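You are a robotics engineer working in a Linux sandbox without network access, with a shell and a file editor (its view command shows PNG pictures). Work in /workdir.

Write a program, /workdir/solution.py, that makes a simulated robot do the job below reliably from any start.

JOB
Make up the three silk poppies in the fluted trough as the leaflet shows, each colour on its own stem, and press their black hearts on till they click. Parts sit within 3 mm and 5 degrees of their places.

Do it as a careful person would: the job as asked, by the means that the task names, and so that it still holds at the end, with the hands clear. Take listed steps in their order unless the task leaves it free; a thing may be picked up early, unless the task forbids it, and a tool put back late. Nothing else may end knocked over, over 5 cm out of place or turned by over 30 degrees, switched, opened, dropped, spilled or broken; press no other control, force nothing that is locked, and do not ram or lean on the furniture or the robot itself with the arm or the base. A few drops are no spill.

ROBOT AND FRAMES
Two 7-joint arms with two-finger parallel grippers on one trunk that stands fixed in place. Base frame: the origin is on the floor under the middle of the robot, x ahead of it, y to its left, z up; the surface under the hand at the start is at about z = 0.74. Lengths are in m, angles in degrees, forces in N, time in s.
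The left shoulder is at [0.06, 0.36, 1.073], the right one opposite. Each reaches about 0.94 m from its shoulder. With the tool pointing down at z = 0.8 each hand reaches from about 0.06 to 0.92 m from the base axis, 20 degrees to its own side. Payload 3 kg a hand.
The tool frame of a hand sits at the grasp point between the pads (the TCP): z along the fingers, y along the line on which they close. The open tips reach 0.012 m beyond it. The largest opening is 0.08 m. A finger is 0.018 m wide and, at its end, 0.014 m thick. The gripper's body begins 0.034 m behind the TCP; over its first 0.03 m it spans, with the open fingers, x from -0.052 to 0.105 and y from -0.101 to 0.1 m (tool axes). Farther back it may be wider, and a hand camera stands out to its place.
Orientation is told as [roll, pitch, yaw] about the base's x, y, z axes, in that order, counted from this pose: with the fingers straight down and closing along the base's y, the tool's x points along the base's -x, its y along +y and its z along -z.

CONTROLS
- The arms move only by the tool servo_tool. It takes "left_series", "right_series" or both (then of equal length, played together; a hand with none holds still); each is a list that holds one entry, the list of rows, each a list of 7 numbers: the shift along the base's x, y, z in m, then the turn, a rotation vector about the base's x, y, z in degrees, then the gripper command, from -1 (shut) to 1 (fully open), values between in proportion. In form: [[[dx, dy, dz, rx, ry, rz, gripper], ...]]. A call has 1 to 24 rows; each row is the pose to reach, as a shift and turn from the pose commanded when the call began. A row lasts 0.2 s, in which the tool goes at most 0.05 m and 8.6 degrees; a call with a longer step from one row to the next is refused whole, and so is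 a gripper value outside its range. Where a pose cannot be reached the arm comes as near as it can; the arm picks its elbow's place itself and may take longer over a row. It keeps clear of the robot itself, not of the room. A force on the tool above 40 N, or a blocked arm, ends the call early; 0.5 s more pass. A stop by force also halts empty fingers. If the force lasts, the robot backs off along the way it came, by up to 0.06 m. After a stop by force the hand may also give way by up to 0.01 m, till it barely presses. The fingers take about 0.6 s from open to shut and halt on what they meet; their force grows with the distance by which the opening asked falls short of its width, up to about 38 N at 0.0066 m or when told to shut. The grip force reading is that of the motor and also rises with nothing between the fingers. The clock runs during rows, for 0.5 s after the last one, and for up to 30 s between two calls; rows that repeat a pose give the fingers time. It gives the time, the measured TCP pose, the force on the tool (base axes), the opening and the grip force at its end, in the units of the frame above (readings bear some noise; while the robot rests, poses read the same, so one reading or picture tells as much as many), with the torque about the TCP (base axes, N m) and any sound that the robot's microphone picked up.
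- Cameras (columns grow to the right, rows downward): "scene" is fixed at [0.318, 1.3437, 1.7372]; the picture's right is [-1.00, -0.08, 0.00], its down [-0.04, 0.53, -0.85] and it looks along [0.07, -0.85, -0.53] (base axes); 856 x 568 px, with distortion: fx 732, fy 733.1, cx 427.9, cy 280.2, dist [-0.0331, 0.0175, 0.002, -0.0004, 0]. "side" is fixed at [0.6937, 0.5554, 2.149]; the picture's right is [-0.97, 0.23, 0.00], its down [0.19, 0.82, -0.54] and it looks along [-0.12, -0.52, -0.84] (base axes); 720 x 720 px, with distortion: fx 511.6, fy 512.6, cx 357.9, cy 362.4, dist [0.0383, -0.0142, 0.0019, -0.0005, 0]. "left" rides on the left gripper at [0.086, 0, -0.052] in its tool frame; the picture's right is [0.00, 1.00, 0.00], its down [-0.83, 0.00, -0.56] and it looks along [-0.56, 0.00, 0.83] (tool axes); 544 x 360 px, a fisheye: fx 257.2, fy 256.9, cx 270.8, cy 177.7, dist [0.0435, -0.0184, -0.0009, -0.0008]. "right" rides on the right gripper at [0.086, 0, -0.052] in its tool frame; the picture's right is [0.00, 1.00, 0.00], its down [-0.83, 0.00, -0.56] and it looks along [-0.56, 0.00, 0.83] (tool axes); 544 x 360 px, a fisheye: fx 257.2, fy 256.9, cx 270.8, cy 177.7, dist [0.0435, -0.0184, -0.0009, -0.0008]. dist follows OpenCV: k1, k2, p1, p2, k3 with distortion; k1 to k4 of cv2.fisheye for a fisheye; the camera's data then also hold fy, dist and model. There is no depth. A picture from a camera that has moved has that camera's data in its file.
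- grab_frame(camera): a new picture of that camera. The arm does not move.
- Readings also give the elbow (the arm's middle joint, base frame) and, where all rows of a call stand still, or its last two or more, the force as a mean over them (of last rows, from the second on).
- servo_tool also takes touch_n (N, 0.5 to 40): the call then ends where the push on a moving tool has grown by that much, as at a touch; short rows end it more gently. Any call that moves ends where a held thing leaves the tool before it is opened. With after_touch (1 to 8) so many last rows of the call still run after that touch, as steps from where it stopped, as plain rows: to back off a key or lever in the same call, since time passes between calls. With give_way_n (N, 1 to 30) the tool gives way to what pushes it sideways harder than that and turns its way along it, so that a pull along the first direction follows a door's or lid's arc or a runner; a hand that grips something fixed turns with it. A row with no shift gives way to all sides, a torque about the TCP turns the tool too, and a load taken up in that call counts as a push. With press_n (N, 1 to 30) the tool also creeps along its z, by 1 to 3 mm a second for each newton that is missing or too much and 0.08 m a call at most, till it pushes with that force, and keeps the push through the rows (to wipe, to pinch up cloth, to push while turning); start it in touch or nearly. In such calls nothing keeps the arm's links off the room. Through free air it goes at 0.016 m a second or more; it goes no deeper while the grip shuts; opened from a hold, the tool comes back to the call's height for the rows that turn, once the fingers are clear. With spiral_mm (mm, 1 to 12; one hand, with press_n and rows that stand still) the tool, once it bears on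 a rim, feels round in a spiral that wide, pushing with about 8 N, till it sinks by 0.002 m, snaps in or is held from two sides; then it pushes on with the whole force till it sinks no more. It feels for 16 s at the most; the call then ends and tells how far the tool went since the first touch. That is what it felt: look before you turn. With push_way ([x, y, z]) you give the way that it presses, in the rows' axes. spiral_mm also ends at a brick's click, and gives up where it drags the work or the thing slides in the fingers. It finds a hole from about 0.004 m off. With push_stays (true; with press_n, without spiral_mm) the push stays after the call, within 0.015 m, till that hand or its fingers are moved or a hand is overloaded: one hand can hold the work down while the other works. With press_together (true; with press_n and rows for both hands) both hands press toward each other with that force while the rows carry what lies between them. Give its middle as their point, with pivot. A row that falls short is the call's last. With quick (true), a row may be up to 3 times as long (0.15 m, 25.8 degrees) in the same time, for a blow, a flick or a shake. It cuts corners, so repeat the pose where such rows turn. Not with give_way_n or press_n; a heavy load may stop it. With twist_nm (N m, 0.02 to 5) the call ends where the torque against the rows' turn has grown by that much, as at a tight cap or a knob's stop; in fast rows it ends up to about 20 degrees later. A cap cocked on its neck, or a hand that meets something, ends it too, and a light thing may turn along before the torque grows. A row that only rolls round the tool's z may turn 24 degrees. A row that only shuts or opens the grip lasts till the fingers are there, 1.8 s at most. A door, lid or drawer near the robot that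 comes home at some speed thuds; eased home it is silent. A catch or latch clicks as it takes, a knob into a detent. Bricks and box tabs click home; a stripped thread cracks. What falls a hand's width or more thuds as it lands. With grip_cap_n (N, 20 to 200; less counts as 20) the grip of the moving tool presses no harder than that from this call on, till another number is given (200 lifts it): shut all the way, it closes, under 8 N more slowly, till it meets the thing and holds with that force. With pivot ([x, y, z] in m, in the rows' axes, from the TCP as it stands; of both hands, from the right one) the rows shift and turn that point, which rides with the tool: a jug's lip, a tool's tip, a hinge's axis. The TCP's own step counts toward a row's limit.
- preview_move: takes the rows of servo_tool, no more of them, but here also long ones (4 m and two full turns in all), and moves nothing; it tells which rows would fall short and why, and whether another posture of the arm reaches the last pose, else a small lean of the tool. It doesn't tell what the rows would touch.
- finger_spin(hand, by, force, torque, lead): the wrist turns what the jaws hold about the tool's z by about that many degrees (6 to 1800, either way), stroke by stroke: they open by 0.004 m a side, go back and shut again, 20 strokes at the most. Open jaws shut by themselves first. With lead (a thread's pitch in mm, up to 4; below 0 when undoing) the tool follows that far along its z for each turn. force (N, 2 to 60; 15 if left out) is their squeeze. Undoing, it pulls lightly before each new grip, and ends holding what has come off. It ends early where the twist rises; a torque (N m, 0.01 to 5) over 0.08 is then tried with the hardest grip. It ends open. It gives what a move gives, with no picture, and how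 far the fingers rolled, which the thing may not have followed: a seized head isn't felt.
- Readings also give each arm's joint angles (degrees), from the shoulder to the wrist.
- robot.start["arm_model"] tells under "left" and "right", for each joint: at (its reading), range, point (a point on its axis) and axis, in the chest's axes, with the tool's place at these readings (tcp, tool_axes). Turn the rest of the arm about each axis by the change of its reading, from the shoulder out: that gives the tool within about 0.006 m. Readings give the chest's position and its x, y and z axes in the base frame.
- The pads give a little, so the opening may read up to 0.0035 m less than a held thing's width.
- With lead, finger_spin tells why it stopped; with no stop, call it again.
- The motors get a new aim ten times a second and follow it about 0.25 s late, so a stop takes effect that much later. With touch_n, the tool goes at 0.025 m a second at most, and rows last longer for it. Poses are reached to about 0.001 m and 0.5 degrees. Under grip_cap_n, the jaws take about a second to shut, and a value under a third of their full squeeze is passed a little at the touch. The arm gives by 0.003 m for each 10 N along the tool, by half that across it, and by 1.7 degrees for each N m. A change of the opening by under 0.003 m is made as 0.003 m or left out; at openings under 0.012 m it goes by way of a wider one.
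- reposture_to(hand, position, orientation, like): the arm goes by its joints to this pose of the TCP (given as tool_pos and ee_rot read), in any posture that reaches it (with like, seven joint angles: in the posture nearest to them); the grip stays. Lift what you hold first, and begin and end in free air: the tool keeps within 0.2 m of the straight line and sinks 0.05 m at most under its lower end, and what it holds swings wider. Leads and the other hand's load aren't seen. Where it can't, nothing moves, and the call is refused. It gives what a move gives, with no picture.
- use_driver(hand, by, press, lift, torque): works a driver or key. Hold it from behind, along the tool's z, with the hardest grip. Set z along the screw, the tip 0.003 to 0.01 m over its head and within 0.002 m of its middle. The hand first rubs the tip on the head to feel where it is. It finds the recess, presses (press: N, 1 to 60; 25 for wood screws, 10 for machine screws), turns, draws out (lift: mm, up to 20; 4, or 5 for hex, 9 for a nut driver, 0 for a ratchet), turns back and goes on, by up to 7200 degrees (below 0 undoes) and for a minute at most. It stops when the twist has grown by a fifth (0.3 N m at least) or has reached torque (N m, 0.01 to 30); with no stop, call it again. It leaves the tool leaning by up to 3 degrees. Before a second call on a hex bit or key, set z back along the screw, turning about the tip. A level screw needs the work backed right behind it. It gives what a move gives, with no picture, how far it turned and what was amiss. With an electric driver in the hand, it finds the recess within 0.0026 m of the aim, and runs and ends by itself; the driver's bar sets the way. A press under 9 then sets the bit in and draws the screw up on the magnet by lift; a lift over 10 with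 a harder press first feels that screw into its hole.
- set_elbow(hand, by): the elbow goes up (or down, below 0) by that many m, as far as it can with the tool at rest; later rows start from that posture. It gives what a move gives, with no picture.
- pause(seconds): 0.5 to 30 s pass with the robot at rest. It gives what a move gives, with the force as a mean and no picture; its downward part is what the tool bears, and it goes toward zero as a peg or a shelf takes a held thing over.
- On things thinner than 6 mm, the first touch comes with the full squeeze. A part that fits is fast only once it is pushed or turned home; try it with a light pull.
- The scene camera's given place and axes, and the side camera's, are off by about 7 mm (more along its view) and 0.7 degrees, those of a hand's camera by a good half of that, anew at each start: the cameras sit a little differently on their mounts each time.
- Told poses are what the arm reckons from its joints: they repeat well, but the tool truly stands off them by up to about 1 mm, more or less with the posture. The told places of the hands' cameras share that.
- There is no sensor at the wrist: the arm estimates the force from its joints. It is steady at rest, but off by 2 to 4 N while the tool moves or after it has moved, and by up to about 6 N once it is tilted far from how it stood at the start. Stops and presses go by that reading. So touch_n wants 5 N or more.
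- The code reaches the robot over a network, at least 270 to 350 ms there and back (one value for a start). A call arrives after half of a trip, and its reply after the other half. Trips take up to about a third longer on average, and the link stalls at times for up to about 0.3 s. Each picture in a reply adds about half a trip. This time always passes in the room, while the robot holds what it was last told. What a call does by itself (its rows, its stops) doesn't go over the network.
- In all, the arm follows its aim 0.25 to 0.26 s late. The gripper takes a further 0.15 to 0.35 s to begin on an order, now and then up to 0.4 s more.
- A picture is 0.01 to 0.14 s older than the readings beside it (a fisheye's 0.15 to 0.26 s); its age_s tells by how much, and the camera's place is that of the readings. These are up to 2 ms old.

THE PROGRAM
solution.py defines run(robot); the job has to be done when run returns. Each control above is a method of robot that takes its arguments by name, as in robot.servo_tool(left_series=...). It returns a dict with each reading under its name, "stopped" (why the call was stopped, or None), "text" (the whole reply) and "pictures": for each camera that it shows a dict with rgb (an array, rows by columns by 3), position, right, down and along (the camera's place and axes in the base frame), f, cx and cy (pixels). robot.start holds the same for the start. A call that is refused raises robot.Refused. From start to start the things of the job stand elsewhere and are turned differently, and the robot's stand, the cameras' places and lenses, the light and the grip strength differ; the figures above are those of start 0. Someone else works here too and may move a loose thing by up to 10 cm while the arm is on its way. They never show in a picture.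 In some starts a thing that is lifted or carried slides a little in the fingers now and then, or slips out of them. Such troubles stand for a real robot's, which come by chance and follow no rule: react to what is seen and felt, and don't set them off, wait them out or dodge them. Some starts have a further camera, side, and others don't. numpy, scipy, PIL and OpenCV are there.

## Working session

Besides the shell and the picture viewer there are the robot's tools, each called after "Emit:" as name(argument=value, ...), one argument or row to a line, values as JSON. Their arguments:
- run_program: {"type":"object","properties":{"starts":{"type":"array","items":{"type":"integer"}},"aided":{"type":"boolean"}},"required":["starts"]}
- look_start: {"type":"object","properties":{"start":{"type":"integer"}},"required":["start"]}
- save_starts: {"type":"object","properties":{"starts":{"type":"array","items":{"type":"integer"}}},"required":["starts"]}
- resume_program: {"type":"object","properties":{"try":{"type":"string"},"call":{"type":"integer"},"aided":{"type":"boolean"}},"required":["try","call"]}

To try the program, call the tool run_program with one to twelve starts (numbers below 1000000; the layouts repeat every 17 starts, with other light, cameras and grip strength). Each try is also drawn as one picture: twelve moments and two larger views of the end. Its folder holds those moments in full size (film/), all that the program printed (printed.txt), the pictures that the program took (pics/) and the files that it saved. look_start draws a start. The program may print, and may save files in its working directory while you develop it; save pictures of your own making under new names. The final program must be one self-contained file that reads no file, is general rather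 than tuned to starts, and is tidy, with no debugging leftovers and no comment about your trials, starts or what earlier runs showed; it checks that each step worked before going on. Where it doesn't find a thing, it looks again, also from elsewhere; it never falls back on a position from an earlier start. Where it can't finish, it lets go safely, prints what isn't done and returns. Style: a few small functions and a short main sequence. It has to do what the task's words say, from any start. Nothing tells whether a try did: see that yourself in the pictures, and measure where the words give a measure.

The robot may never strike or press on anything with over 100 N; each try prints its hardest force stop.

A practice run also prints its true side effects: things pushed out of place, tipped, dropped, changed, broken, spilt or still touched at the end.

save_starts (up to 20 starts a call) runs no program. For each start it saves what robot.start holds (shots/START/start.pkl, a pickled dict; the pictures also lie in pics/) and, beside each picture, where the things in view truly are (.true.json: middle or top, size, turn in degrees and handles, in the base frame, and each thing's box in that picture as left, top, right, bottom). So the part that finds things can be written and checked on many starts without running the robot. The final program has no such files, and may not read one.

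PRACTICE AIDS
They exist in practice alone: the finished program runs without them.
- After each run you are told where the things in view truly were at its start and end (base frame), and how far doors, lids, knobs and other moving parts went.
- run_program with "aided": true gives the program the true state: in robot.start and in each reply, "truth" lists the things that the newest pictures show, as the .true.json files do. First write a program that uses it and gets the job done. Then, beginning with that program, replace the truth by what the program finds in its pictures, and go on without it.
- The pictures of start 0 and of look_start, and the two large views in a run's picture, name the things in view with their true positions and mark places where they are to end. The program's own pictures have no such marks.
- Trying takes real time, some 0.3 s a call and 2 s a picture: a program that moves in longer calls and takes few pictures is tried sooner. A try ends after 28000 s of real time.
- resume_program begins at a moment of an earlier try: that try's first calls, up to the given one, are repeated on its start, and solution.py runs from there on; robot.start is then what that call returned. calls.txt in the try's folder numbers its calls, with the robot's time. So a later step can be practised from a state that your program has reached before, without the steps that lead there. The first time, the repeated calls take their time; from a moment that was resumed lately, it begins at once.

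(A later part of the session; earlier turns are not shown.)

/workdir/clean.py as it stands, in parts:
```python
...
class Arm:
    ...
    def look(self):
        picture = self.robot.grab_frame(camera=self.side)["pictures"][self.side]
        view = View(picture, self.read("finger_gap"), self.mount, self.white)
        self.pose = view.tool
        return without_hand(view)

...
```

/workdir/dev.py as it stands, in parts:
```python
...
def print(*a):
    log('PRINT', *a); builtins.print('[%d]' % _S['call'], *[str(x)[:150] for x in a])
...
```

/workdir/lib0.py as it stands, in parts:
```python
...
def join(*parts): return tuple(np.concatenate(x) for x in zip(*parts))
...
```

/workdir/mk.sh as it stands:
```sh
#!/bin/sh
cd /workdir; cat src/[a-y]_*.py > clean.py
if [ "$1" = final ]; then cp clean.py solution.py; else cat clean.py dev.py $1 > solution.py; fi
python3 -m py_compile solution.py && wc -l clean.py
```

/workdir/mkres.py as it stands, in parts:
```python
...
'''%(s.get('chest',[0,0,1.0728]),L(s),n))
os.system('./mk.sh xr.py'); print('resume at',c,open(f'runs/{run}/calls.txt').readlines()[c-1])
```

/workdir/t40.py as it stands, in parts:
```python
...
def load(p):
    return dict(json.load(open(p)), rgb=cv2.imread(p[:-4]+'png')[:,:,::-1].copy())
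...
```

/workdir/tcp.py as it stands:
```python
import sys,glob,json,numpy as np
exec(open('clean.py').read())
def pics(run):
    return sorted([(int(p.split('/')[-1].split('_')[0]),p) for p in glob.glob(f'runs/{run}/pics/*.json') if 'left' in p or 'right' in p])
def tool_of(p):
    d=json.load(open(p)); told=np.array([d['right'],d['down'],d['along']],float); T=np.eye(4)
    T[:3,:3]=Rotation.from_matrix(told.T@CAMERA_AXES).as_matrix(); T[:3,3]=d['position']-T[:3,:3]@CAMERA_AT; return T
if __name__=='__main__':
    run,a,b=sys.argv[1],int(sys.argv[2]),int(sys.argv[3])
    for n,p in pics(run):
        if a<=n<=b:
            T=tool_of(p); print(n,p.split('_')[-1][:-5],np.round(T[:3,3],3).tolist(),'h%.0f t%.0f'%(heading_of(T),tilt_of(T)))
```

Emit:
run_program(
  starts=[436,437,438,439,440,441,442,443,444,445,446,447],
)

```text
start 436: the program ran to its end; ended at 1327 s after 784 calls; force stops 0; side effects: none; picture: runs/059_start436/film.png
truly, at the start (base frame, m): fluted trough middle [0.725, -0.049, 0.767], turned -79.0 degrees; short stem middle [0.86, 0.198, 0.812], turned -90.0 degrees; leaf pair middle [0.757, 0.166, 0.748], turned -80.0 degrees; flower calyx middle [0.611, 0.113, 0.744], turned -100.0 degrees; wide petal ring middle [0.754, -0.317, 0.748], turned -89.0 degrees; small petal cup middle [0.584, -0.414, 0.751], turned -53.0 degrees; long stem middle [0.86, 0.299, 0.842], turned -90.0 degrees; leaf pair middle [0.772, 0.251, 0.748], turned -27.0 degrees; flower calyx middle [0.658, 0.138, 0.744], turned -55.0 degrees; wide petal ring middle [0.812, -0.432, 0.748], turned -48.0 degrees; small petal cup middle [0.596, -0.16, 0.751], turned -67.0 degrees; medium stem middle [0.86, 0.247, 0.827], turned -90.0 degrees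; leaf pair middle [0.682, 0.392, 0.748], turned 34.0 degrees; flower calyx middle [0.639, 0.316, 0.744], turned 3.0 degrees; wide petal ring middle [0.801, -0.235, 0.748], turned -21.0 degrees; small petal cup middle [0.712, -0.245, 0.751], turned 15.0 degrees
truly, at the end (base frame, m): fluted trough middle [0.725, -0.049, 0.767], turned -79.0 degrees; short stem middle [0.709, 0.034, 0.826], turned -106.0 degrees; leaf pair middle [0.709, 0.035, 0.83], turned -54.0 degrees; flower calyx middle [0.726, -0.05, 0.931], turned -124.0 degrees; wide petal ring middle [0.709, 0.034, 0.884], turned 136.0 degrees; small petal cup middle [0.709, 0.034, 0.892], turned -114.0 degrees; long stem middle [0.725, -0.049, 0.856], turned -115.0 degrees; leaf pair middle [0.725, -0.049, 0.854], turned -53.0 degrees; flower calyx middle [0.709, 0.034, 0.871], turned -26.0 degrees; wide petal ring middle [0.726, -0.049, 0.944], turned -6.0 degrees; small petal cup middle [0.726, -0.05, 0.952], turned -44.0 degrees; medium stem middle [0.741, -0.133, 0.841], turned 170.0 degrees; leaf pair middle [0.741, -0.133, 0.842], turned -54.0 degrees; flower calyx middle [0.741, -0.133, 0.901], turned -33.0 degrees; wide petal ring middle [0.741, -0.132, 0.914], turned -81.0 degrees; small petal cup middle [0.741, -0.133, 0.922], turned 29.0 degrees

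start 437: the program ran to its end; ended at 1562 s after 911 calls; force stops 0; side effects: none; picture: runs/059_start437/film.png
truly, at the start (base frame, m): fluted trough middle [0.759, -0.05, 0.767], turned -114.0 degrees; short stem middle [0.86, 0.198, 0.812], turned -90.0 degrees; leaf pair middle [0.815, 0.145, 0.748], turned -63.0 degrees; flower calyx middle [0.626, 0.092, 0.744], turned -37.0 degrees; wide petal ring middle [0.785, -0.328, 0.748], turned -75.0 degrees; small petal cup middle [0.606, -0.428, 0.751], turned -41.0 degrees; long stem middle [0.86, 0.299, 0.842], turned -90.0 degrees; leaf pair middle [0.747, 0.178, 0.748], turned -54.0 degrees; flower calyx middle [0.676, 0.233, 0.744], turned -50.0 degrees; wide petal ring middle [0.78, -0.43, 0.748], turned -12.0 degrees; small petal cup middle [0.61, -0.242, 0.751], turned -12.0 degrees; medium stem middle [0.86, 0.247, 0.827], turned -90.0 degrees; leaf pair middle [0.662, 0.385, 0.748], turned 33.0 degrees; flower calyx middle [0.619, 0.32, 0.744], turned 7.0 degrees; wide petal ring middle [0.76, -0.232, 0.748], turned -6.0 degrees; small petal cup middle [0.696, -0.317, 0.751], turned -22.0 degrees
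truly, at the end (base frame, m): fluted trough middle [0.759, -0.05, 0.767], turned -114.0 degrees; short stem middle [0.794, 0.028, 0.826], turned -138.0 degrees; leaf pair middle [0.794, 0.028, 0.83], turned -89.0 degrees; flower calyx middle [0.724, -0.128, 0.901], turned -67.0 degrees; wide petal ring middle [0.794, 0.028, 0.884], turned 174.0 degrees; small petal cup middle [0.794, 0.028, 0.892], turned -79.0 degrees; long stem middle [0.759, -0.05, 0.856], turned -112.0 degrees; leaf pair middle [0.759, -0.05, 0.854], turned -89.0 degrees; flower calyx middle [0.759, -0.05, 0.931], turned -73.0 degrees; wide petal ring middle [0.759, -0.05, 0.944], turned 30.0 degrees; small petal cup middle [0.759, -0.05, 0.952], turned -6.0 degrees; medium stem middle [0.723, -0.127, 0.841], turned -161.0 degrees; leaf pair middle [0.724, -0.127, 0.842], turned -89.0 degrees; flower calyx middle [0.794, 0.028, 0.871], turned -71.0 degrees; wide petal ring middle [0.723, -0.127, 0.914], turned -42.0 degrees; small petal cup middle [0.723, -0.127, 0.922], turned -6.0 degrees

start 438: the program ran to its end; ended at 2547 s after 1371 calls; force stops 0; side effects: none; picture: runs/059_start438/film.png
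truly, at the start (base frame, m): fluted trough middle [0.757, -0.04, 0.767], turned -94.0 degrees; short stem middle [0.86, 0.198, 0.812], turned -90.0 degrees; leaf pair middle [0.843, 0.087, 0.748], turned -93.0 degrees; flower calyx middle [0.648, 0.153, 0.744], turned -62.0 degrees; wide petal ring middle [0.798, -0.306, 0.748], turned -85.0 degrees; small petal cup middle [0.714, -0.462, 0.751], turned -108.0 degrees; long stem middle [0.86, 0.299, 0.842], turned -90.0 degrees; leaf pair middle [0.796, 0.186, 0.748], turned -34.0 degrees; flower calyx middle [0.614, 0.223, 0.744], turned -43.0 degrees; wide petal ring middle [0.897, -0.447, 0.748], turned -58.0 degrees; small petal cup middle [0.652, -0.214, 0.751], turned -21.0 degrees; medium stem middle [0.86, 0.247, 0.827], turned -90.0 degrees; leaf pair middle [0.838, 0.369, 0.748], turned 4.0 degrees; flower calyx middle [0.678, 0.258, 0.744], turned -31.0 degrees; wide petal ring middle [0.802, -0.227, 0.748], turned -7.0 degrees; small petal cup middle [0.761, -0.377, 0.751], turned 18.0 degrees
truly, at the end (base frame, m): fluted trough middle [0.753, -0.04, 0.767], turned -96.0 degrees; short stem middle [0.761, 0.044, 0.826], turned -122.0 degrees; leaf pair middle [0.762, 0.044, 0.83], turned 110.0 degrees; flower calyx middle [0.745, -0.124, 0.901], turned -10.0 degrees; wide petal ring middle [0.762, 0.044, 0.884], turned 118.0 degrees; small petal cup middle [0.762, 0.044, 0.892], turned -132.0 degrees; long stem middle [0.753, -0.04, 0.856], turned -85.0 degrees; leaf pair middle [0.746, -0.125, 0.842], turned -70.0 degrees; flower calyx middle [0.753, -0.04, 0.931], turned -131.0 degrees; wide petal ring middle [0.753, -0.04, 0.944], turned -23.0 degrees; small petal cup middle [0.753, -0.04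, 0.952], turned 12.0 degrees; medium stem middle [0.745, -0.125, 0.841], turned 163.0 degrees; leaf pair middle [0.754, -0.04, 0.854], turned -72.0 degrees; flower calyx middle [0.762, 0.044, 0.871], turned -64.0 degrees; wide petal ring middle [0.745, -0.124, 0.914], turned -96.0 degrees; small petal cup middle [0.745, -0.124, 0.922], turned 84.0 degrees
the leaves of the red poppy: the trough was in the way and has been slid aside
the ring of the blue poppy: the blue ring is not where it seemed to be
the ring of the blue poppy: the trough was in the way and has been slid aside
finishing the cream poppy: the left arm stopped: stopped in row 15 (left hand): the arm was blocked; the commanded pose is now the measured one

start 439: the program ran to its end; ended at 1853 s after 1058 calls; force stops 0; side effects: none; picture: runs/059_start439/film.png
truly, at the start (base frame, m): fluted trough middle [0.727, -0.051, 0.767], turned -102.0 degrees; short stem middle [0.86, 0.198, 0.812], turned -90.0 degrees; leaf pair middle [0.862, 0.083, 0.748], turned -40.0 degrees; flower calyx middle [0.604, 0.075, 0.744], turned -36.0 degrees; wide petal ring middle [0.767, -0.321, 0.748], turned -65.0 degrees; small petal cup middle [0.572, -0.418, 0.751], turned -70.0 degrees; long stem middle [0.86, 0.299, 0.842], turned -90.0 degrees; leaf pair middle [0.744, 0.205, 0.748], turned -48.0 degrees; flower calyx middle [0.787, 0.108, 0.744], turned -30.0 degrees; wide petal ring middle [0.749, -0.447, 0.748], turned 0.0 degrees; small petal cup middle [0.604, -0.194, 0.751], turned -16.0 degrees; medium stem middle [0.86, 0.247, 0.827], turned -90.0 degrees; leaf pair middle [0.779, 0.283, 0.748], turned 3.0 degrees; flower calyx middle [0.682, 0.304, 0.744], turned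 -5.0 degrees; wide petal ring middle [0.856, -0.151, 0.748], turned -7.0 degrees; small petal cup middle [0.78, -0.218, 0.751], turned -2.0 degrees
truly, at the end (base frame, m): fluted trough middle [0.722, -0.049, 0.767], turned -100.0 degrees; short stem middle [0.738, 0.035, 0.826], turned -121.0 degrees; leaf pair middle [0.738, 0.035, 0.83], turned -75.0 degrees; flower calyx middle [0.723, -0.049, 0.931], turned -68.0 degrees; wide petal ring middle [0.738, 0.035, 0.884], turned -172.0 degrees; small petal cup middle [0.738, 0.034, 0.892], turned -137.0 degrees; long stem middle [0.722, -0.049, 0.856], turned -125.0 degrees; leaf pair middle [0.723, -0.049, 0.854], turned -73.0 degrees; flower calyx middle [0.738, 0.034, 0.871], turned 21.0 degrees; wide petal ring middle [0.723, -0.049, 0.944], turned 43.0 degrees; small petal cup middle [0.723, -0.049, 0.952], turned 7.0 degrees; medium stem middle [0.707, -0.133, 0.841], turned -163.0 degrees; leaf pair middle [0.707, -0.132, 0.842], turned -74.0 degrees; flower calyx middle [0.707, -0.133, 0.901], turned -69.0 degrees; wide petal ring middle [0.707, -0.133, 0.914], turned -30.0 degrees; small petal cup middle [0.707, -0.133, 0.922], turned -64.0 degrees
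the leaves of the red poppy: the trough was in the way and has been slid aside
the ring of the blue poppy: the trough was in the way and has been slid aside

start 440: the program ran to its end; ended at 1429 s after 817 calls; force stops 0; side effects: none; picture: runs/059_start440/film.png
truly, at the start (base frame, m): fluted trough middle [0.736, -0.034, 0.767], turned -77.0 degrees; short stem middle [0.86, 0.198, 0.812], turned -90.0 degrees; leaf pair middle [0.755, 0.148, 0.748], turned -63.0 degrees; flower calyx middle [0.592, 0.079, 0.744], turned -50.0 degrees; wide petal ring middle [0.81, -0.314, 0.748], turned -86.0 degrees; small petal cup middle [0.782, -0.45, 0.751], turned -76.0 degrees; long stem middle [0.86, 0.299, 0.842], turned -90.0 degrees; leaf pair middle [0.771, 0.249, 0.748], turned -24.0 degrees; flower calyx middle [0.668, 0.141, 0.744], turned -8.0 degrees; wide petal ring middle [0.875, -0.449, 0.748], turned -51.0 degrees; small petal cup middle [0.601, -0.228, 0.751], turned -35.0 degrees; medium stem middle [0.86, 0.247, 0.827], turned -90.0 degrees; leaf pair middle [0.76, 0.315, 0.748], turned -26.0 degrees; flower calyx middle [0.635, 0.3, 0.744], turned 4.0 degrees; wide petal ring middle [0.791, -0.234, 0.748], turned 14.0 degrees; small petal cup middle [0.682, -0.326, 0.751], turned 1.0 degrees
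truly, at the end (base frame, m): fluted trough middle [0.736, -0.034, 0.767], turned -77.0 degrees; short stem middle [0.716, 0.049, 0.826], turned -110.0 degrees; leaf pair middle [0.716, 0.049, 0.83], turned -52.0 degrees; flower calyx middle [0.755, -0.117, 0.901], turned -42.0 degrees; wide petal ring middle [0.716, 0.049, 0.884], turned -77.0 degrees; small petal cup middle [0.716, 0.049, 0.892], turned -113.0 degrees; long stem middle [0.736, -0.034, 0.856], turned -116.0 degrees; leaf pair middle [0.735, -0.034, 0.854], turned -52.0 degrees; flower calyx middle [0.716, 0.049, 0.871], turned 23.0 degrees; wide petal ring middle [0.736, -0.035, 0.944], turned -76.0 degrees; small petal cup middle [0.736, -0.034, 0.952], turned -41.0 degrees; medium stem middle [0.755, -0.117, 0.841], turned -157.0 degrees; leaf pair middle [0.755, -0.117, 0.842], turned -52.0 degrees; flower calyx middle [0.736, -0.034, 0.931], turned -5.0 degrees; wide petal ring middle [0.755, -0.117, 0.914], turned -4.0 degrees; small petal cup middle [0.755, -0.117, 0.922], turned 104.0 degrees

start 441: the program ran to its end; ended at 1936 s after 1083 calls; force stops 0; side effects: none; picture: runs/059_start441/film.png
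truly, at the start (base frame, m): fluted trough middle [0.743, -0.048, 0.767], turned -86.0 degrees; short stem middle [0.86, 0.198, 0.812], turned -90.0 degrees; leaf pair middle [0.651, 0.064, 0.748], turned -74.0 degrees; flower calyx middle [0.675, 0.19, 0.744], turned -40.0 degrees; wide petal ring middle [0.88, -0.234, 0.748], turned -57.0 degrees; small petal cup middle [0.706, -0.401, 0.751], turned -66.0 degrees; long stem middle [0.86, 0.299, 0.842], turned -90.0 degrees; leaf pair middle [0.631, 0.253, 0.748], turned -57.0 degrees; flower calyx middle [0.795, 0.206, 0.744], turned -54.0 degrees; wide petal ring middle [0.788, -0.349, 0.748], turned -32.0 degrees; small petal cup middle [0.653, -0.21, 0.751], turned -12.0 degrees; medium stem middle [0.86, 0.247, 0.827], turned -90.0 degrees; leaf pair middle [0.776, 0.371, 0.748], turned -7.0 degrees; flower calyx middle [0.719, 0.178, 0.744], turned -27.0 degrees; wide petal ring middle [0.846, -0.146, 0.748], turned -12.0 degrees; small petal cup middle [0.75, -0.269, 0.751], turned 5.0 degrees
truly, at the end (base frame, m): fluted trough middle [0.744, -0.048, 0.767], turned -85.0 degrees; short stem middle [0.738, 0.036, 0.826], turned -106.0 degrees; leaf pair middle [0.737, 0.037, 0.83], turned -62.0 degrees; flower calyx middle [0.738, 0.036, 0.871], turned 43.0 degrees; wide petal ring middle [0.738, 0.036, 0.884], turned -85.0 degrees; small petal cup middle [0.737, 0.036, 0.892], turned -120.0 degrees; long stem middle [0.744, -0.049, 0.856], turned -110.0 degrees; leaf pair middle [0.744, -0.048, 0.854], turned -61.0 degrees; flower calyx middle [0.744, -0.049, 0.931], turned -100.0 degrees; wide petal ring middle [0.744, -0.049, 0.944], turned -15.0 degrees; small petal cup middle [0.744, -0.049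, 0.952], turned 23.0 degrees; medium stem middle [0.752, -0.133, 0.841], turned -175.0 degrees; leaf pair middle [0.752, -0.133, 0.842], turned -59.0 degrees; flower calyx middle [0.751, -0.133, 0.901], turned -47.0 degrees; wide petal ring middle [0.751, -0.133, 0.914], turned -13.0 degrees; small petal cup middle [0.752, -0.133, 0.922], turned 95.0 degrees
the leaves of the red poppy: the green leaves does not go in
the ring of the blue poppy: the trough was in the way and has been slid aside

start 442: the program ran to its end; ended at 1717 s after 949 calls; force stops 0; side effects: none; picture: runs/059_start442/film.png
truly, at the start (base frame, m): fluted trough middle [0.754, -0.054, 0.767], turned -71.0 degrees; short stem middle [0.86, 0.198, 0.812], turned -90.0 degrees; leaf pair middle [0.802, 0.16, 0.748], turned -65.0 degrees; flower calyx middle [0.645, 0.033, 0.744], turned -36.0 degrees; wide petal ring middle [0.875, -0.28, 0.748], turned -72.0 degrees; small petal cup middle [0.784, -0.439, 0.751], turned -49.0 degrees; long stem middle [0.86, 0.299, 0.842], turned -90.0 degrees; leaf pair middle [0.784, 0.252, 0.748], turned -49.0 degrees; flower calyx middle [0.642, 0.237, 0.744], turned -45.0 degrees; wide petal ring middle [0.774, -0.328, 0.748], turned -58.0 degrees; small petal cup middle [0.626, -0.242, 0.751], turned -56.0 degrees; medium stem middle [0.86, 0.247, 0.827], turned -90.0 degrees; leaf pair middle [0.851, 0.37, 0.748], turned 28.0 degrees; flower calyx middle [0.686, 0.237, 0.744], turned -30.0 degrees; wide petal ring middle [0.882, -0.156, 0.748], turned -39.0 degrees; small petal cup middle [0.582, -0.315, 0.751], turned -9.0 degrees
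truly, at the end (base frame, m): fluted trough middle [0.755, -0.053, 0.767], turned -71.0 degrees; short stem middle [0.728, 0.027, 0.826], turned -115.0 degrees; leaf pair middle [0.755, -0.053, 0.854], turned -48.0 degrees; flower calyx middle [0.783, -0.134, 0.901], turned -24.0 degrees; wide petal ring middle [0.728, 0.027, 0.884], turned -143.0 degrees; small petal cup middle [0.728, 0.027, 0.892], turned -109.0 degrees; long stem middle [0.755, -0.053, 0.856], turned -116.0 degrees; leaf pair middle [0.782, -0.134, 0.842], turned -47.0 degrees; flower calyx middle [0.755, -0.054, 0.931], turned -76.0 degrees; wide petal ring middle [0.755, -0.054, 0.944], turned -71.0 degrees; small petal cup middle [0.756, -0.053, 0.952], turned -36.0 degrees; medium stem middle [0.782, -0.134, 0.841], turned -178.0 degrees; leaf pair middle [0.728, 0.027, 0.83], turned -47.0 degrees; flower calyx middle [0.728, 0.027, 0.871], turned -41.0 degrees; wide petal ring middle [0.783, -0.134, 0.914], turned 145.0 degrees; small petal cup middle [0.782, -0.134, 0.922], turned 37.0 degrees
the ring of the blue poppy: the trough was in the way and has been slid aside

start 443: the program ran to its end; ended at 1490 s after 848 calls; force stops 0; side effects: none; picture: runs/059_start443/film.png
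truly, at the start (base frame, m): fluted trough middle [0.799, -0.043, 0.767], turned -76.0 degrees; short stem middle [0.86, 0.198, 0.812], turned -90.0 degrees; leaf pair middle [0.776, 0.145, 0.748], turned -75.0 degrees; flower calyx middle [0.719, 0.172, 0.744], turned -102.0 degrees; wide petal ring middle [0.874, -0.225, 0.748], turned -92.0 degrees; small petal cup middle [0.607, -0.33, 0.751], turned -54.0 degrees; long stem middle [0.86, 0.299, 0.842], turned -90.0 degrees; leaf pair middle [0.8, 0.265, 0.748], turned -13.0 degrees; flower calyx middle [0.647, 0.251, 0.744], turned -2.0 degrees; wide petal ring middle [0.781, -0.43, 0.748], turned -58.0 degrees; small petal cup middle [0.673, -0.206, 0.751], turned -12.0 degrees; medium stem middle [0.86, 0.247, 0.827], turned -90.0 degrees; leaf pair middle [0.768, 0.363, 0.748], turned -12.0 degrees; flower calyx middle [0.689, 0.315, 0.744], turned 4.0 degrees; wide petal ring middle [0.797, -0.245, 0.748], turned 6.0 degrees; small petal cup middle [0.678, -0.371, 0.751], turned -5.0 degrees
truly, at the end (base frame, m): fluted trough middle [0.799, -0.043, 0.767], turned -76.0 degrees; short stem middle [0.778, 0.04, 0.826], turned -102.0 degrees; leaf pair middle [0.778, 0.04, 0.83], turned -51.0 degrees; flower calyx middle [0.819, -0.125, 0.901], turned -64.0 degrees; wide petal ring middle [0.778, 0.039, 0.884], turned -148.0 degrees; small petal cup middle [0.779, 0.039, 0.892], turned -112.0 degrees; long stem middle [0.799, -0.043, 0.856], turned -111.0 degrees; leaf pair middle [0.799, -0.043, 0.854], turned -51.0 degrees; flower calyx middle [0.799, -0.042, 0.931], turned 0.0 degrees; wide petal ring middle [0.799, -0.043, 0.944], turned -76.0 degrees; small petal cup middle [0.799, -0.043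, 0.952], turned -40.0 degrees; medium stem middle [0.819, -0.126, 0.841], turned -174.0 degrees; leaf pair middle [0.819, -0.126, 0.842], turned -50.0 degrees; flower calyx middle [0.778, 0.04, 0.871], turned -32.0 degrees; wide petal ring middle [0.82, -0.125, 0.914], turned -76.0 degrees; small petal cup middle [0.819, -0.125, 0.922], turned 105.0 degrees
the calyx of the cream poppy: the green calyx is not where it was

start 444: the program ran to its end; ended at 1709 s after 989 calls; force stops 0; side effects: none; picture: runs/059_start444/film.png
truly, at the start (base frame, m): fluted trough middle [0.777, -0.034, 0.767], turned -91.0 degrees; short stem middle [0.86, 0.198, 0.812], turned -90.0 degrees; leaf pair middle [0.8, 0.159, 0.748], turned -62.0 degrees; flower calyx middle [0.709, 0.18, 0.744], turned -92.0 degrees; wide petal ring middle [0.84, -0.313, 0.748], turned -72.0 degrees; small petal cup middle [0.672, -0.437, 0.751], turned -42.0 degrees; long stem middle [0.86, 0.299, 0.842], turned -90.0 degrees; leaf pair middle [0.745, 0.275, 0.748], turned -5.0 degrees; flower calyx middle [0.589, 0.167, 0.744], turned -13.0 degrees; wide petal ring middle [0.785, -0.446, 0.748], turned -54.0 degrees; small petal cup middle [0.622, -0.138, 0.751], turned -49.0 degrees; medium stem middle [0.86, 0.247, 0.827], turned -90.0 degrees; leaf pair middle [0.873, 0.38, 0.748], turned -3.0 degrees; flower calyx middle [0.811, 0.26, 0.744], turned -11.0 degrees; wide petal ring middle [0.77, -0.206, 0.748], turned -11.0 degrees; small petal cup middle [0.666, -0.284, 0.751], turned 6.0 degrees
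truly, at the end (base frame, m): fluted trough middle [0.777, -0.034, 0.767], turned -91.0 degrees; short stem middle [0.778, 0.051, 0.826], turned -118.0 degrees; leaf pair middle [0.778, 0.051, 0.83], turned -67.0 degrees; flower calyx middle [0.778, -0.035, 0.931], turned -108.0 degrees; wide petal ring middle [0.778, 0.05, 0.884], turned -163.0 degrees; small petal cup middle [0.778, 0.05, 0.892], turned -56.0 degrees; long stem middle [0.777, -0.035, 0.856], turned -104.0 degrees; leaf pair middle [0.775, -0.119, 0.842], turned 113.0 degrees; flower calyx middle [0.775, -0.12, 0.901], turned -46.0 degrees; wide petal ring middle [0.778, -0.034, 0.944], turned -18.0 degrees; small petal cup middle [0.778, -0.035, 0.952], turned -55.0 degrees; medium stem middle [0.775, -0.12, 0.841], turned -167.0 degrees; leaf pair middle [0.777, -0.034, 0.854], turned -67.0 degrees; flower calyx middle [0.778, 0.05, 0.871], turned -63.0 degrees; wide petal ring middle [0.775, -0.12, 0.914], turned -21.0 degrees; small petal cup middle [0.775, -0.12, 0.922], turned 90.0 degrees
the leaves of the blue poppy: the green leaves is not where it was

start 445: the program ran to its end; ended at 1393 s after 780 calls; force stops 0; side effects: none; picture: runs/059_start445/film.png
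truly, at the start (base frame, m): fluted trough middle [0.731, -0.046, 0.767], turned -102.0 degrees; short stem middle [0.86, 0.198, 0.812], turned -90.0 degrees; leaf pair middle [0.76, 0.159, 0.748], turned -63.0 degrees; flower calyx middle [0.673, 0.182, 0.744], turned -81.0 degrees; wide petal ring middle [0.822, -0.33, 0.748], turned -73.0 degrees; small petal cup middle [0.611, -0.379, 0.751], turned -54.0 degrees; long stem middle [0.86, 0.299, 0.842], turned -90.0 degrees; leaf pair middle [0.754, 0.245, 0.748], turned -14.0 degrees; flower calyx middle [0.628, 0.179, 0.744], turned 0.0 degrees; wide petal ring middle [0.84, -0.448, 0.748], turned -62.0 degrees; small petal cup middle [0.608, -0.112, 0.751], turned -4.0 degrees; medium stem middle [0.86, 0.247, 0.827], turned -90.0 degrees; leaf pair middle [0.657, 0.348, 0.748], turned 5.0 degrees; flower calyx middle [0.773, 0.302, 0.744], turned -15.0 degrees; wide petal ring middle [0.78, -0.239, 0.748], turned -34.0 degrees; small petal cup middle [0.659, -0.304, 0.751], turned 34.0 degrees
truly, at the end (base frame, m): fluted trough middle [0.731, -0.046, 0.767], turned -102.0 degrees; short stem middle [0.748, 0.037, 0.826], turned -126.0 degrees; leaf pair middle [0.748, 0.037, 0.83], turned -76.0 degrees; flower calyx middle [0.748, 0.037, 0.871], turned -75.0 degrees; wide petal ring middle [0.748, 0.037, 0.884], turned -174.0 degrees; small petal cup middle [0.748, 0.036, 0.892], turned -137.0 degrees; long stem middle [0.731, -0.046, 0.856], turned -111.0 degrees; leaf pair middle [0.731, -0.046, 0.854], turned -77.0 degrees; flower calyx middle [0.732, -0.047, 0.931], turned 10.0 degrees; wide petal ring middle [0.732, -0.046, 0.944], turned 42.0 degrees; small petal cup middle [0.731, -0.046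, 0.952], turned 7.0 degrees; medium stem middle [0.714, -0.129, 0.841], turned 178.0 degrees; leaf pair middle [0.714, -0.129, 0.842], turned -77.0 degrees; flower calyx middle [0.714, -0.129, 0.901], turned -82.0 degrees; wide petal ring middle [0.713, -0.129, 0.914], turned -29.0 degrees; small petal cup middle [0.714, -0.129, 0.922], turned 80.0 degrees

start 446: the program ran to its end; ended at 1473 s after 822 calls; force stops 0; side effects: none; picture: runs/059_start446/film.png
truly, at the start (base frame, m): fluted trough middle [0.767, -0.054, 0.767], turned -68.0 degrees; short stem middle [0.86, 0.198, 0.812], turned -90.0 degrees; leaf pair middle [0.781, 0.148, 0.748], turned -86.0 degrees; flower calyx middle [0.694, 0.153, 0.744], turned -97.0 degrees; wide petal ring middle [0.854, -0.303, 0.748], turned -90.0 degrees; small petal cup middle [0.676, -0.389, 0.751], turned -99.0 degrees; long stem middle [0.86, 0.299, 0.842], turned -90.0 degrees; leaf pair middle [0.798, 0.226, 0.748], turned -30.0 degrees; flower calyx middle [0.822, 0.103, 0.744], turned -9.0 degrees; wide petal ring middle [0.879, -0.433, 0.748], turned -61.0 degrees; small petal cup middle [0.626, -0.226, 0.751], turned -38.0 degrees; medium stem middle [0.86, 0.247, 0.827], turned -90.0 degrees; leaf pair middle [0.726, 0.377, 0.748], turned 4.0 degrees; flower calyx middle [0.8, 0.278, 0.744], turned -5.0 degrees; wide petal ring middle [0.759, -0.27, 0.748], turned -10.0 degrees; small petal cup middle [0.592, -0.326, 0.751], turned 14.0 degrees
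truly, at the end (base frame, m): fluted trough middle [0.767, -0.054, 0.767], turned -68.0 degrees; short stem middle [0.736, 0.024, 0.826], turned -105.0 degrees; leaf pair middle [0.767, -0.054, 0.854], turned -42.0 degrees; flower calyx middle [0.767, -0.055, 0.931], turned -96.0 degrees; wide petal ring middle [0.735, 0.024, 0.884], turned -139.0 degrees; small petal cup middle [0.735, 0.024, 0.892], turned -105.0 degrees; long stem middle [0.767, -0.054, 0.856], turned -117.0 degrees; leaf pair middle [0.736, 0.024, 0.83], turned -42.0 degrees; flower calyx middle [0.735, 0.024, 0.871], turned 41.0 degrees; wide petal ring middle [0.767, -0.055, 0.944], turned -68.0 degrees; small petal cup middle [0.767, -0.055, 0.952], turned -33.0 degrees; medium stem middle [0.799, -0.133, 0.841], turned 169.0 degrees; leaf pair middle [0.799, -0.133, 0.842], turned -46.0 degrees; flower calyx middle [0.799, -0.133, 0.901], turned -46.0 degrees; wide petal ring middle [0.799, -0.133, 0.914], turned -73.0 degrees; small petal cup middle [0.799, -0.133, 0.922], turned 108.0 degrees

start 447: the program ran to its end; ended at 1556 s after 897 calls; force stops 0; side effects: none; picture: runs/059_start447/film.png
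truly, at the start (base frame, m): fluted trough middle [0.721, -0.039, 0.767], turned -87.0 degrees; short stem middle [0.86, 0.198, 0.812], turned -90.0 degrees; leaf pair middle [0.808, 0.081, 0.748], turned -69.0 degrees; flower calyx middle [0.655, 0.184, 0.744], turned -92.0 degrees; wide petal ring middle [0.815, -0.313, 0.748], turned -75.0 degrees; small petal cup middle [0.692, -0.405, 0.751], turned -89.0 degrees; long stem middle [0.86, 0.299, 0.842], turned -90.0 degrees; leaf pair middle [0.785, 0.22, 0.748], turned -17.0 degrees; flower calyx middle [0.569, 0.168, 0.744], turned -19.0 degrees; wide petal ring middle [0.853, -0.422, 0.748], turned -19.0 degrees; small petal cup middle [0.584, -0.208, 0.751], turned -48.0 degrees; medium stem middle [0.86, 0.247, 0.827], turned -90.0 degrees; leaf pair middle [0.785, 0.352, 0.748], turned 25.0 degrees; flower calyx middle [0.648, 0.274, 0.744], turned -30.0 degrees; wide petal ring middle [0.874, -0.193, 0.748], turned 27.0 degrees; small petal cup middle [0.699, -0.346, 0.751], turned -15.0 degrees
truly, at the end (base frame, m): fluted trough middle [0.715, -0.04, 0.767], turned -86.0 degrees; short stem middle [0.708, 0.044, 0.826], turned -116.0 degrees; leaf pair middle [0.708, 0.045, 0.83], turned -60.0 degrees; flower calyx middle [0.722, -0.126, 0.901], turned -103.0 degrees; wide petal ring middle [0.708, 0.044, 0.884], turned 128.0 degrees; small petal cup middle [0.709, 0.044, 0.892], turned 165.0 degrees; long stem middle [0.715, -0.041, 0.856], turned -116.0 degrees; leaf pair middle [0.722, -0.125, 0.842], turned -61.0 degrees; flower calyx middle [0.715, -0.041, 0.931], turned -9.0 degrees; wide petal ring middle [0.715, -0.041, 0.944], turned 58.0 degrees; small petal cup middle [0.715,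 -0.041, 0.952], turned -50.0 degrees; medium stem middle [0.722, -0.125, 0.841], turned -163.0 degrees; leaf pair middle [0.715, -0.04, 0.854], turned -61.0 degrees; flower calyx middle [0.709, 0.044, 0.871], turned -86.0 degrees; wide petal ring middle [0.722, -0.125, 0.914], turned 58.0 degrees; small petal cup middle [0.722, -0.125, 0.922], turned 24.0 degrees
the leaves of the red poppy: the trough was in the way and has been slid aside
the calyx of the cream poppy: the green calyx is not where it was
the ring of the blue poppy: the trough was in the way and has been slid aside
```

```bash
cd /workdir && cmp solution.py bak/final_059.py && echo "solution.py is the file of run 059" && cat endpics.py && python3 endpics.py 059
```

```text
solution.py is the file of run 059
import sys, glob, re, cv2, numpy as np
tiles=[]
for d in sorted(glob.glob('runs/%s_start*' % sys.argv[1])):
    ps=sorted([p for p in glob.glob(d+'/pics/*.png') if re.search('left|right',p)], key=lambda p:int(p.split('/')[-1].split('_')[0]))
    im=cv2.imread(ps[int(sys.argv[2]) if len(sys.argv)>2 else -10])[20:330,70:480].copy()
    cv2.putText(im,d.split('start')[1],(5,25),0,0.8,(0,255,255),2); tiles.append(im)
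while len(tiles)%4: tiles.append(0*tiles[0])
cv2.imwrite('v/end.png',np.vstack([np.hstack(tiles[i:i+4]) for i in range(0,len(tiles),4)]))
```

View /workdir/v/end.png

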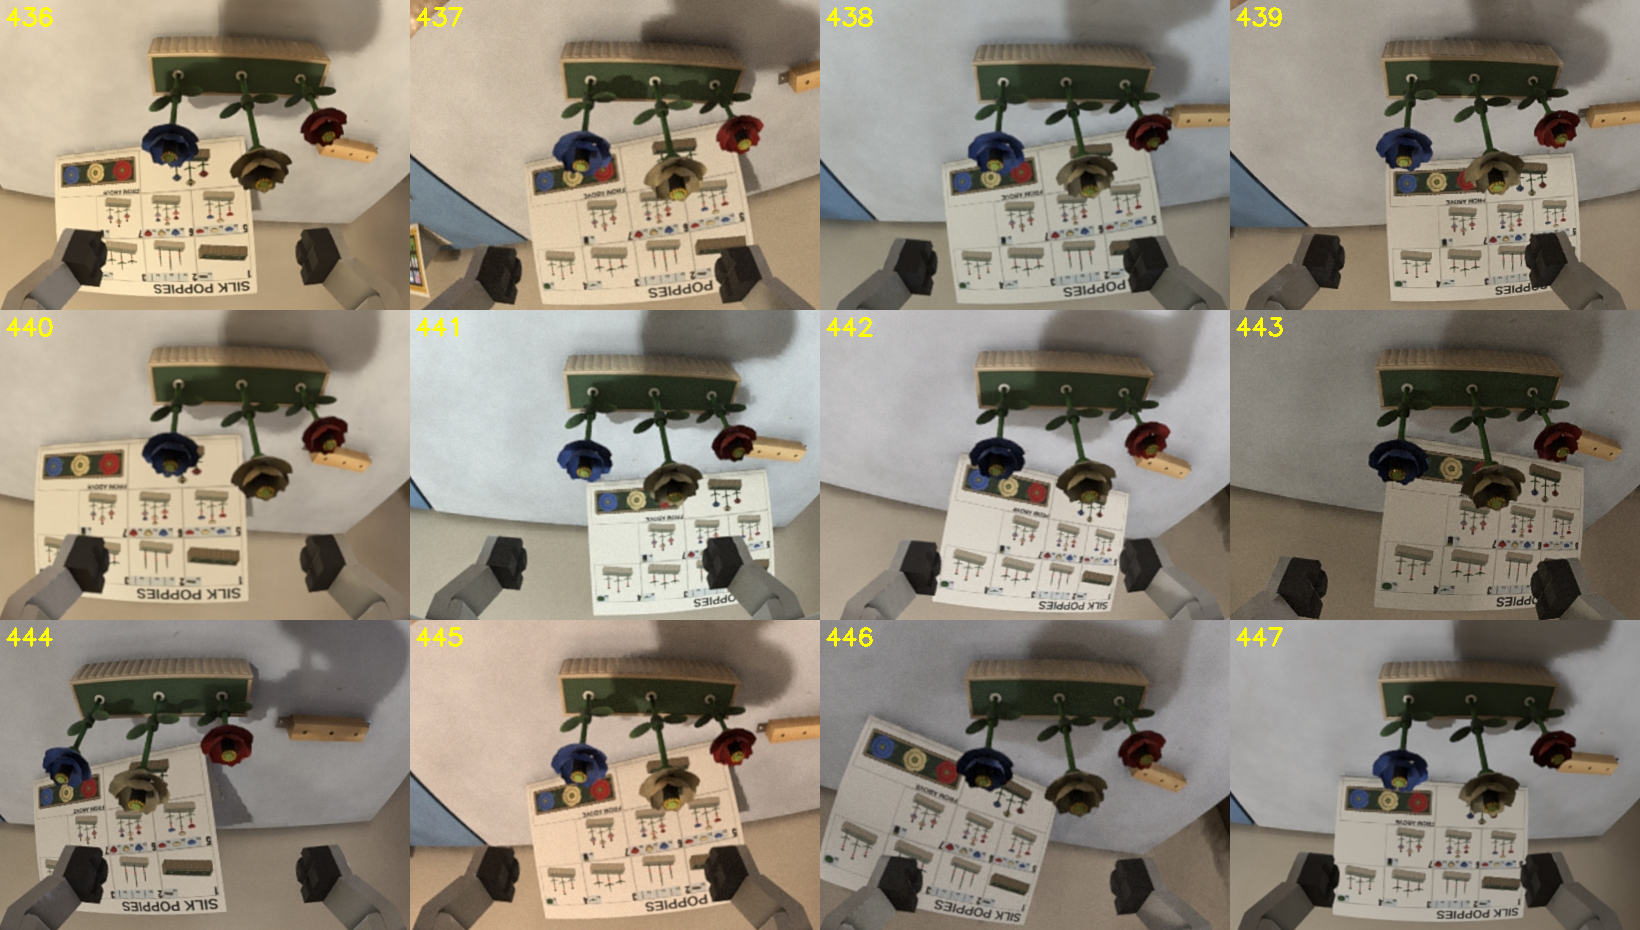

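```bash
cd /workdir && python3 tcp.py 059_start438 1130 1400 | cut -c1-60 | paste - - - ; grep -v grab runs/059_start438/calls.txt | awk '$1>1130' | grep -v servo_tool; ls runs/059_start438/film
```

```text
1130 left [0.667, 0.025, 0.893] h-6 t15	1133 left [0.655, -0.086, 0.892] h-6 t15	1136 left [0.673, 0.028, 1.066] h-6 t15
1139 left [0.661, -0.082, 1.066] h-7 t15	1141 left [0.669, 0.024, 0.959] h-6 t15	1143 left [0.657, -0.087, 0.959] h-6 t15
1152 left [0.569, 0.08, 1.02] h-0 t12	1155 left [0.57, 0.24, 1.02] h-0 t12	1158 left [0.57, 0.401, 1.021] h0 t12
1162 right [0.57, -0.08, 1.02] h-0 t12	1164 right [0.569, -0.24, 1.021] h-0 t12	1166 right [0.57, -0.4, 1.02] h0 t12
1168 right [0.655, -0.084, 0.892] h-6 t15	1170 right [0.666, 0.024, 0.893] h-6 t15	1173 right [0.657, -0.087, 1.066] h-6 t15
1175 right [0.67, 0.022, 1.066] h-6 t15	1177 right [0.66, -0.086, 0.959] h-6 t15	1179 right [0.672, 0.023, 0.959] h-6 t15
1188 left [0.667, 0.024, 0.892] h-6 t15	1191 left [0.654, -0.085, 0.892] h-6 t15	1193 left [0.672, 0.022, 1.066] h-6 t15
1196 left [0.66, -0.086, 1.066] h-6 t15	1198 left [0.778, -0.049, 1.075] h-29 t15	1200 left [0.773, -0.007, 1.01] h-28 t15
1202 left [0.74, -0.069, 1.01] h-28 t15	1214 left [0.667, 0.024, 0.892] h-6 t15	1216 left [0.656, -0.084, 0.893] h-6 t15
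1218 left [0.673, 0.024, 1.066] h-6 t15	1220 left [0.662, -0.082, 1.066] h-6 t15	1222 left [0.774, -0.056, 1.075] h-28 t15
1224 left [0.771, -0.013, 1.01] h-28 t15	1226 left [0.737, -0.074, 1.01] h-28 t15	1238 left [0.668, 0.025, 0.892] h-6 t15
1240 left [0.655, -0.085, 0.892] h-6 t15	1242 left [0.669, 0.022, 1.066] h-6 t15	1244 left [0.657, -0.088, 1.066] h-6 t15
1246 left [0.775, -0.054, 1.076] h-28 t15	1248 left [0.77, -0.012, 1.01] h-28 t15	1250 left [0.737, -0.075, 1.01] h-28 t15
1262 left [0.668, 0.025, 0.892] h-6 t15	1264 left [0.654, -0.085, 0.893] h-6 t15	1266 left [0.669, 0.023, 1.065] h-6 t15
1268 left [0.657, -0.086, 1.066] h-6 t15	1270 left [0.67, 0.024, 0.959] h-6 t15	1272 left [0.657, -0.085, 0.959] h-6 t15
1275 left [0.676, 0.108, 0.892] h-6 t15	1277 left [0.664, -0.001, 0.892] h-6 t15	1279 left [0.677, 0.11, 1.007] h-6 t15
1281 left [0.666, 0.001, 1.006] h-6 t15	1283 left [0.776, 0.02, 1.015] h-57 t15	1285 left [0.789, 0.063, 0.949] h-56 t15
1287 left [0.73, 0.025, 0.951] h-56 t15	1303 left [0.675, 0.108, 0.892] h-6 t15	1305 left [0.664, -0.0, 0.892] h-6 t15
1307 left [0.678, 0.107, 1.006] h-6 t15	1309 left [0.666, -0.002, 1.006] h-6 t15	1311 left [0.678, 0.108, 0.937] h-6 t15
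1313 left [0.665, -0.001, 0.937] h-6 t15	1316 right [0.645, -0.171, 0.893] h-6 t15	1318 right [0.658, -0.06, 0.893] h-6 t15
1320 right [0.652, -0.17, 1.035] h-6 t15	1322 right [0.663, -0.063, 1.037] h-6 t15	1324 right [0.766, -0.103, 1.045] h40 t15
1326 right [0.721, -0.094, 0.98] h40 t15	1328 right [0.766, -0.146, 0.981] h40 t15	1340 right [0.646, -0.171, 0.891] h-6 t15
1342 right [0.657, -0.06, 0.892] h-7 t15	1345 right [0.648, -0.165, 1.036] h-6 t15	1347 right [0.66, -0.056, 1.036] h-6 t15
1349 right [0.652, -0.17, 0.948] h-6 t15	1351 right [0.663, -0.062, 0.947] h-6 t15	1360 right [0.646, -0.169, 0.893] h-7 t15
1362 right [0.657, -0.06, 0.893] h-6 t15	1364 right [0.652, -0.171, 1.036] h-6 t15	1366 right [0.663, -0.061, 1.036] h-6 t15
1368 right [0.77, -0.102, 1.045] h44 t15	1370 right [0.725, -0.097, 0.98] h44 t15	1372 right [0.773, -0.148, 0.98] h43 t15
1384 right [0.645, -0.169, 0.892] h-6 t15	1386 right [0.658, -0.061, 0.892] h-6 t15	1388 right [0.653, -0.166, 1.036] h-7 t15
1390 right [0.665, -0.056, 1.036] h-6 t15	1392 right [0.652, -0.171, 0.947] h-6 t15	1394 right [0.664, -0.062, 0.948] h-6 t15
1396 right [0.655, -0.085, 0.893] h-6 t15	1398 right [0.667, 0.024, 0.892] h-6 t15	1400 right [0.659, -0.087, 1.066] h-6 t15
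1275 2391.7 s set_elbow
00_0s.png
01_61s.png
02_125s.png
03_205s.png
04_317s.png
05_546s.png
06_849s.png
07_1092s.png
08_1365s.png
09_1680s.png
10_2175s.png
11_2547s.png
```

```bash
cd /workdir && grep -l "blocked" runs/0[3-5]*/printed.txt | head -20; grep -h "blocked" runs/0[4-5]*/printed.txt | cut -c1-140 | sort | uniq -c | head
```

```text
runs/059_start438/printed.txt
      1 finishing the cream poppy: the left arm stopped: stopped in row 15 (left hand): the arm was blocked; the commanded pose is now the measured 
```

```bash
cd /workdir && cat > t44.py <<'E'
from tcp import *
run=sys.argv[1]; P=[n for n,p in pics(run) if n>0]; C=[l.split() for l in open(f'runs/{run}/calls.txt')]
G=[int(c[0]) for c in C if c[3]=='grab_frame']; print(len(P),len(G))
for n in map(int,sys.argv[2:]):
    g=G[P.index(n)]; print('pic',n,'call',g); print(*[' '.join(c) for c in C[g-1:g+11]],sep='\n')
E
python3 t44.py 059_start438 1143 1179 | paste - - - - - -; cat mkres.py | head -40
```

```text
437 437	pic 1143 call 1077	1077 2071.2 s grab_frame	1078 2076.9 s servo_tool	1079 2079.2 s servo_tool	1080 2084.2 s servo_tool
1081 2085.9 s servo_tool	1082 2087.6 s servo_tool	1083 2089.1 s set_elbow	1084 2094.4 s servo_tool	1085 2097.6 s servo_tool	1086 2098.0 s grab_frame
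1087 2100.4 s set_elbow	1088 2102.4 s servo_tool	pic 1179 call 1113	1113 2139.0 s grab_frame	1114 2143.4 s servo_tool	1115 2148.9 s servo_tool
1116 2150.0 s servo_tool	1117 2153.8 s servo_tool	1118 2155.5 s servo_tool	1119 2159.3 s servo_tool	1120 2164.7 s servo_tool	1121 2167.1 s servo_tool
1122 2167.4 s grab_frame	1123 2169.1 s set_elbow	1124 2170.9 s servo_tool			
import sys,pickle,base64,os
run,call=sys.argv[1],int(sys.argv[2]); n=int(sys.argv[3]) if len(sys.argv)>3 else 1
T,S=pickle.load(open(f'/workdir/runs/{run}/truth.pkl','rb')); c=max(k for k in S if k<=call); s=S[c]
import numpy as np
def L(x): return x.tolist() if isinstance(x,np.ndarray) else {k:L(v) for k,v in x.items()} if isinstance(x,dict) else [L(v) for v in x] if isinstance(x,(list,tuple)) else bool(x) if isinstance(x,np.bool_) else x
open('xr.py','w').write('''
def _run(robot):
    robot.start.setdefault('chest position', %r); s = %r
    b = Bench(robot)
    def th(x):
        t = Thing(x[0], x[1], None if x[2] is None else np.array(x[2])); t.shape = [SHAPES[x[0]], *FALLEN.get(x[0], []), *(f.righted for f in FALLEN.get(x[0], []))][x[3]]; t.upset = x[4]; return t
    b.trough, b.rack, b.leaflet = map(th, s['large']); b.parts = list(map(th, s['loose'])); b.mirages = [np.array(m) for m in s['mirages']]
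    for f, p in zip(b.flowers, s['flowers']): f.parts = list(map(th, p)); b.parts += f.parts
    for a, (m, w, h) in zip(b.arms, s['arms']): a.mount, a.white = np.array(m), np.array(w)
    b.mishap = True; todo = [(st, f) for st, f in itertools.product(STEPS, b.flowers) if not f.has(st)]
    for st, f in todo[:%d]:
        if not persist(b, f"the {st} of the {f}", mount, f, st): break
    persist(b, 'clear', withdraw)
'''%(s.get('chest',[0,0,1.0728]),L(s),n))
os.system('./mk.sh xr.py'); print('resume at',c,open(f'runs/{run}/calls.txt').readlines()[c-1])
```

```bash
cd /workdir && cat > solution.py <<'E'
def run(robot):
    print(robot.start["text"][:1500])
    for camera in ("scene", "side", "left"):
        try:
            robot.grab_frame(camera=camera)
        except robot.Refused as e:
            print(camera, e)
    print(robot.pause(seconds=1)["text"][:900])
E
python3 - <<'E'
import pickle,glob
s=pickle.load(open(sorted(glob.glob('/workdir/shots/*/start.pkl'))[0],'rb'))
m=s['arm_model']['left']
js=m['joints'] if 'joints' in m else m
print([j['range'] for j in js] if isinstance(js,list) else {k:(v if not isinstance(v,dict) else v.get('range')) for k,v in js.items()})
E
```

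```text
{'at': [2.26, -14.05, 4.82, 144.61, 1.54, 49.38, 5.9], 'range': [[-164.0, 164.0], [-99.0, 99.0], [-164.0, 164.0], [6.0, 174.0], [-164.0, 164.0], [-33.0, 179.0], [-209.0, 119.0]], 'point': [[0.06, 0.36, 0.0], [0.06, 0.36, 0.0], [-0.0167, 0.363, 0.3065], [0.0628, 0.353, 0.3265], [0.4059, 0.3151, 0.1393], [0.4059, 0.3151, 0.1393], [0.4935, 0.306, 0.0323]], 'axis': [[0.0, 0.0, -1.0], [0.0394, 0.9992, 0.0], [0.2426, -0.0096, -0.9701], [0.1206, 0.9925, 0.0204], [-0.7553, 0.0784, 0.6507], [0.1033, 0.9947, 0.0], [-0.0004, 0.0001, 1.0]], 'slides': [False, False, False, False, False, False, False], 'tcp': [0.4935, 0.306, -0.0677], 'tool_axes': [[-1.0, 0.0005, -0.0004], [0.0005, 1.0, -0.0001], [0.0004, -0.0001, -1.0]]}
```

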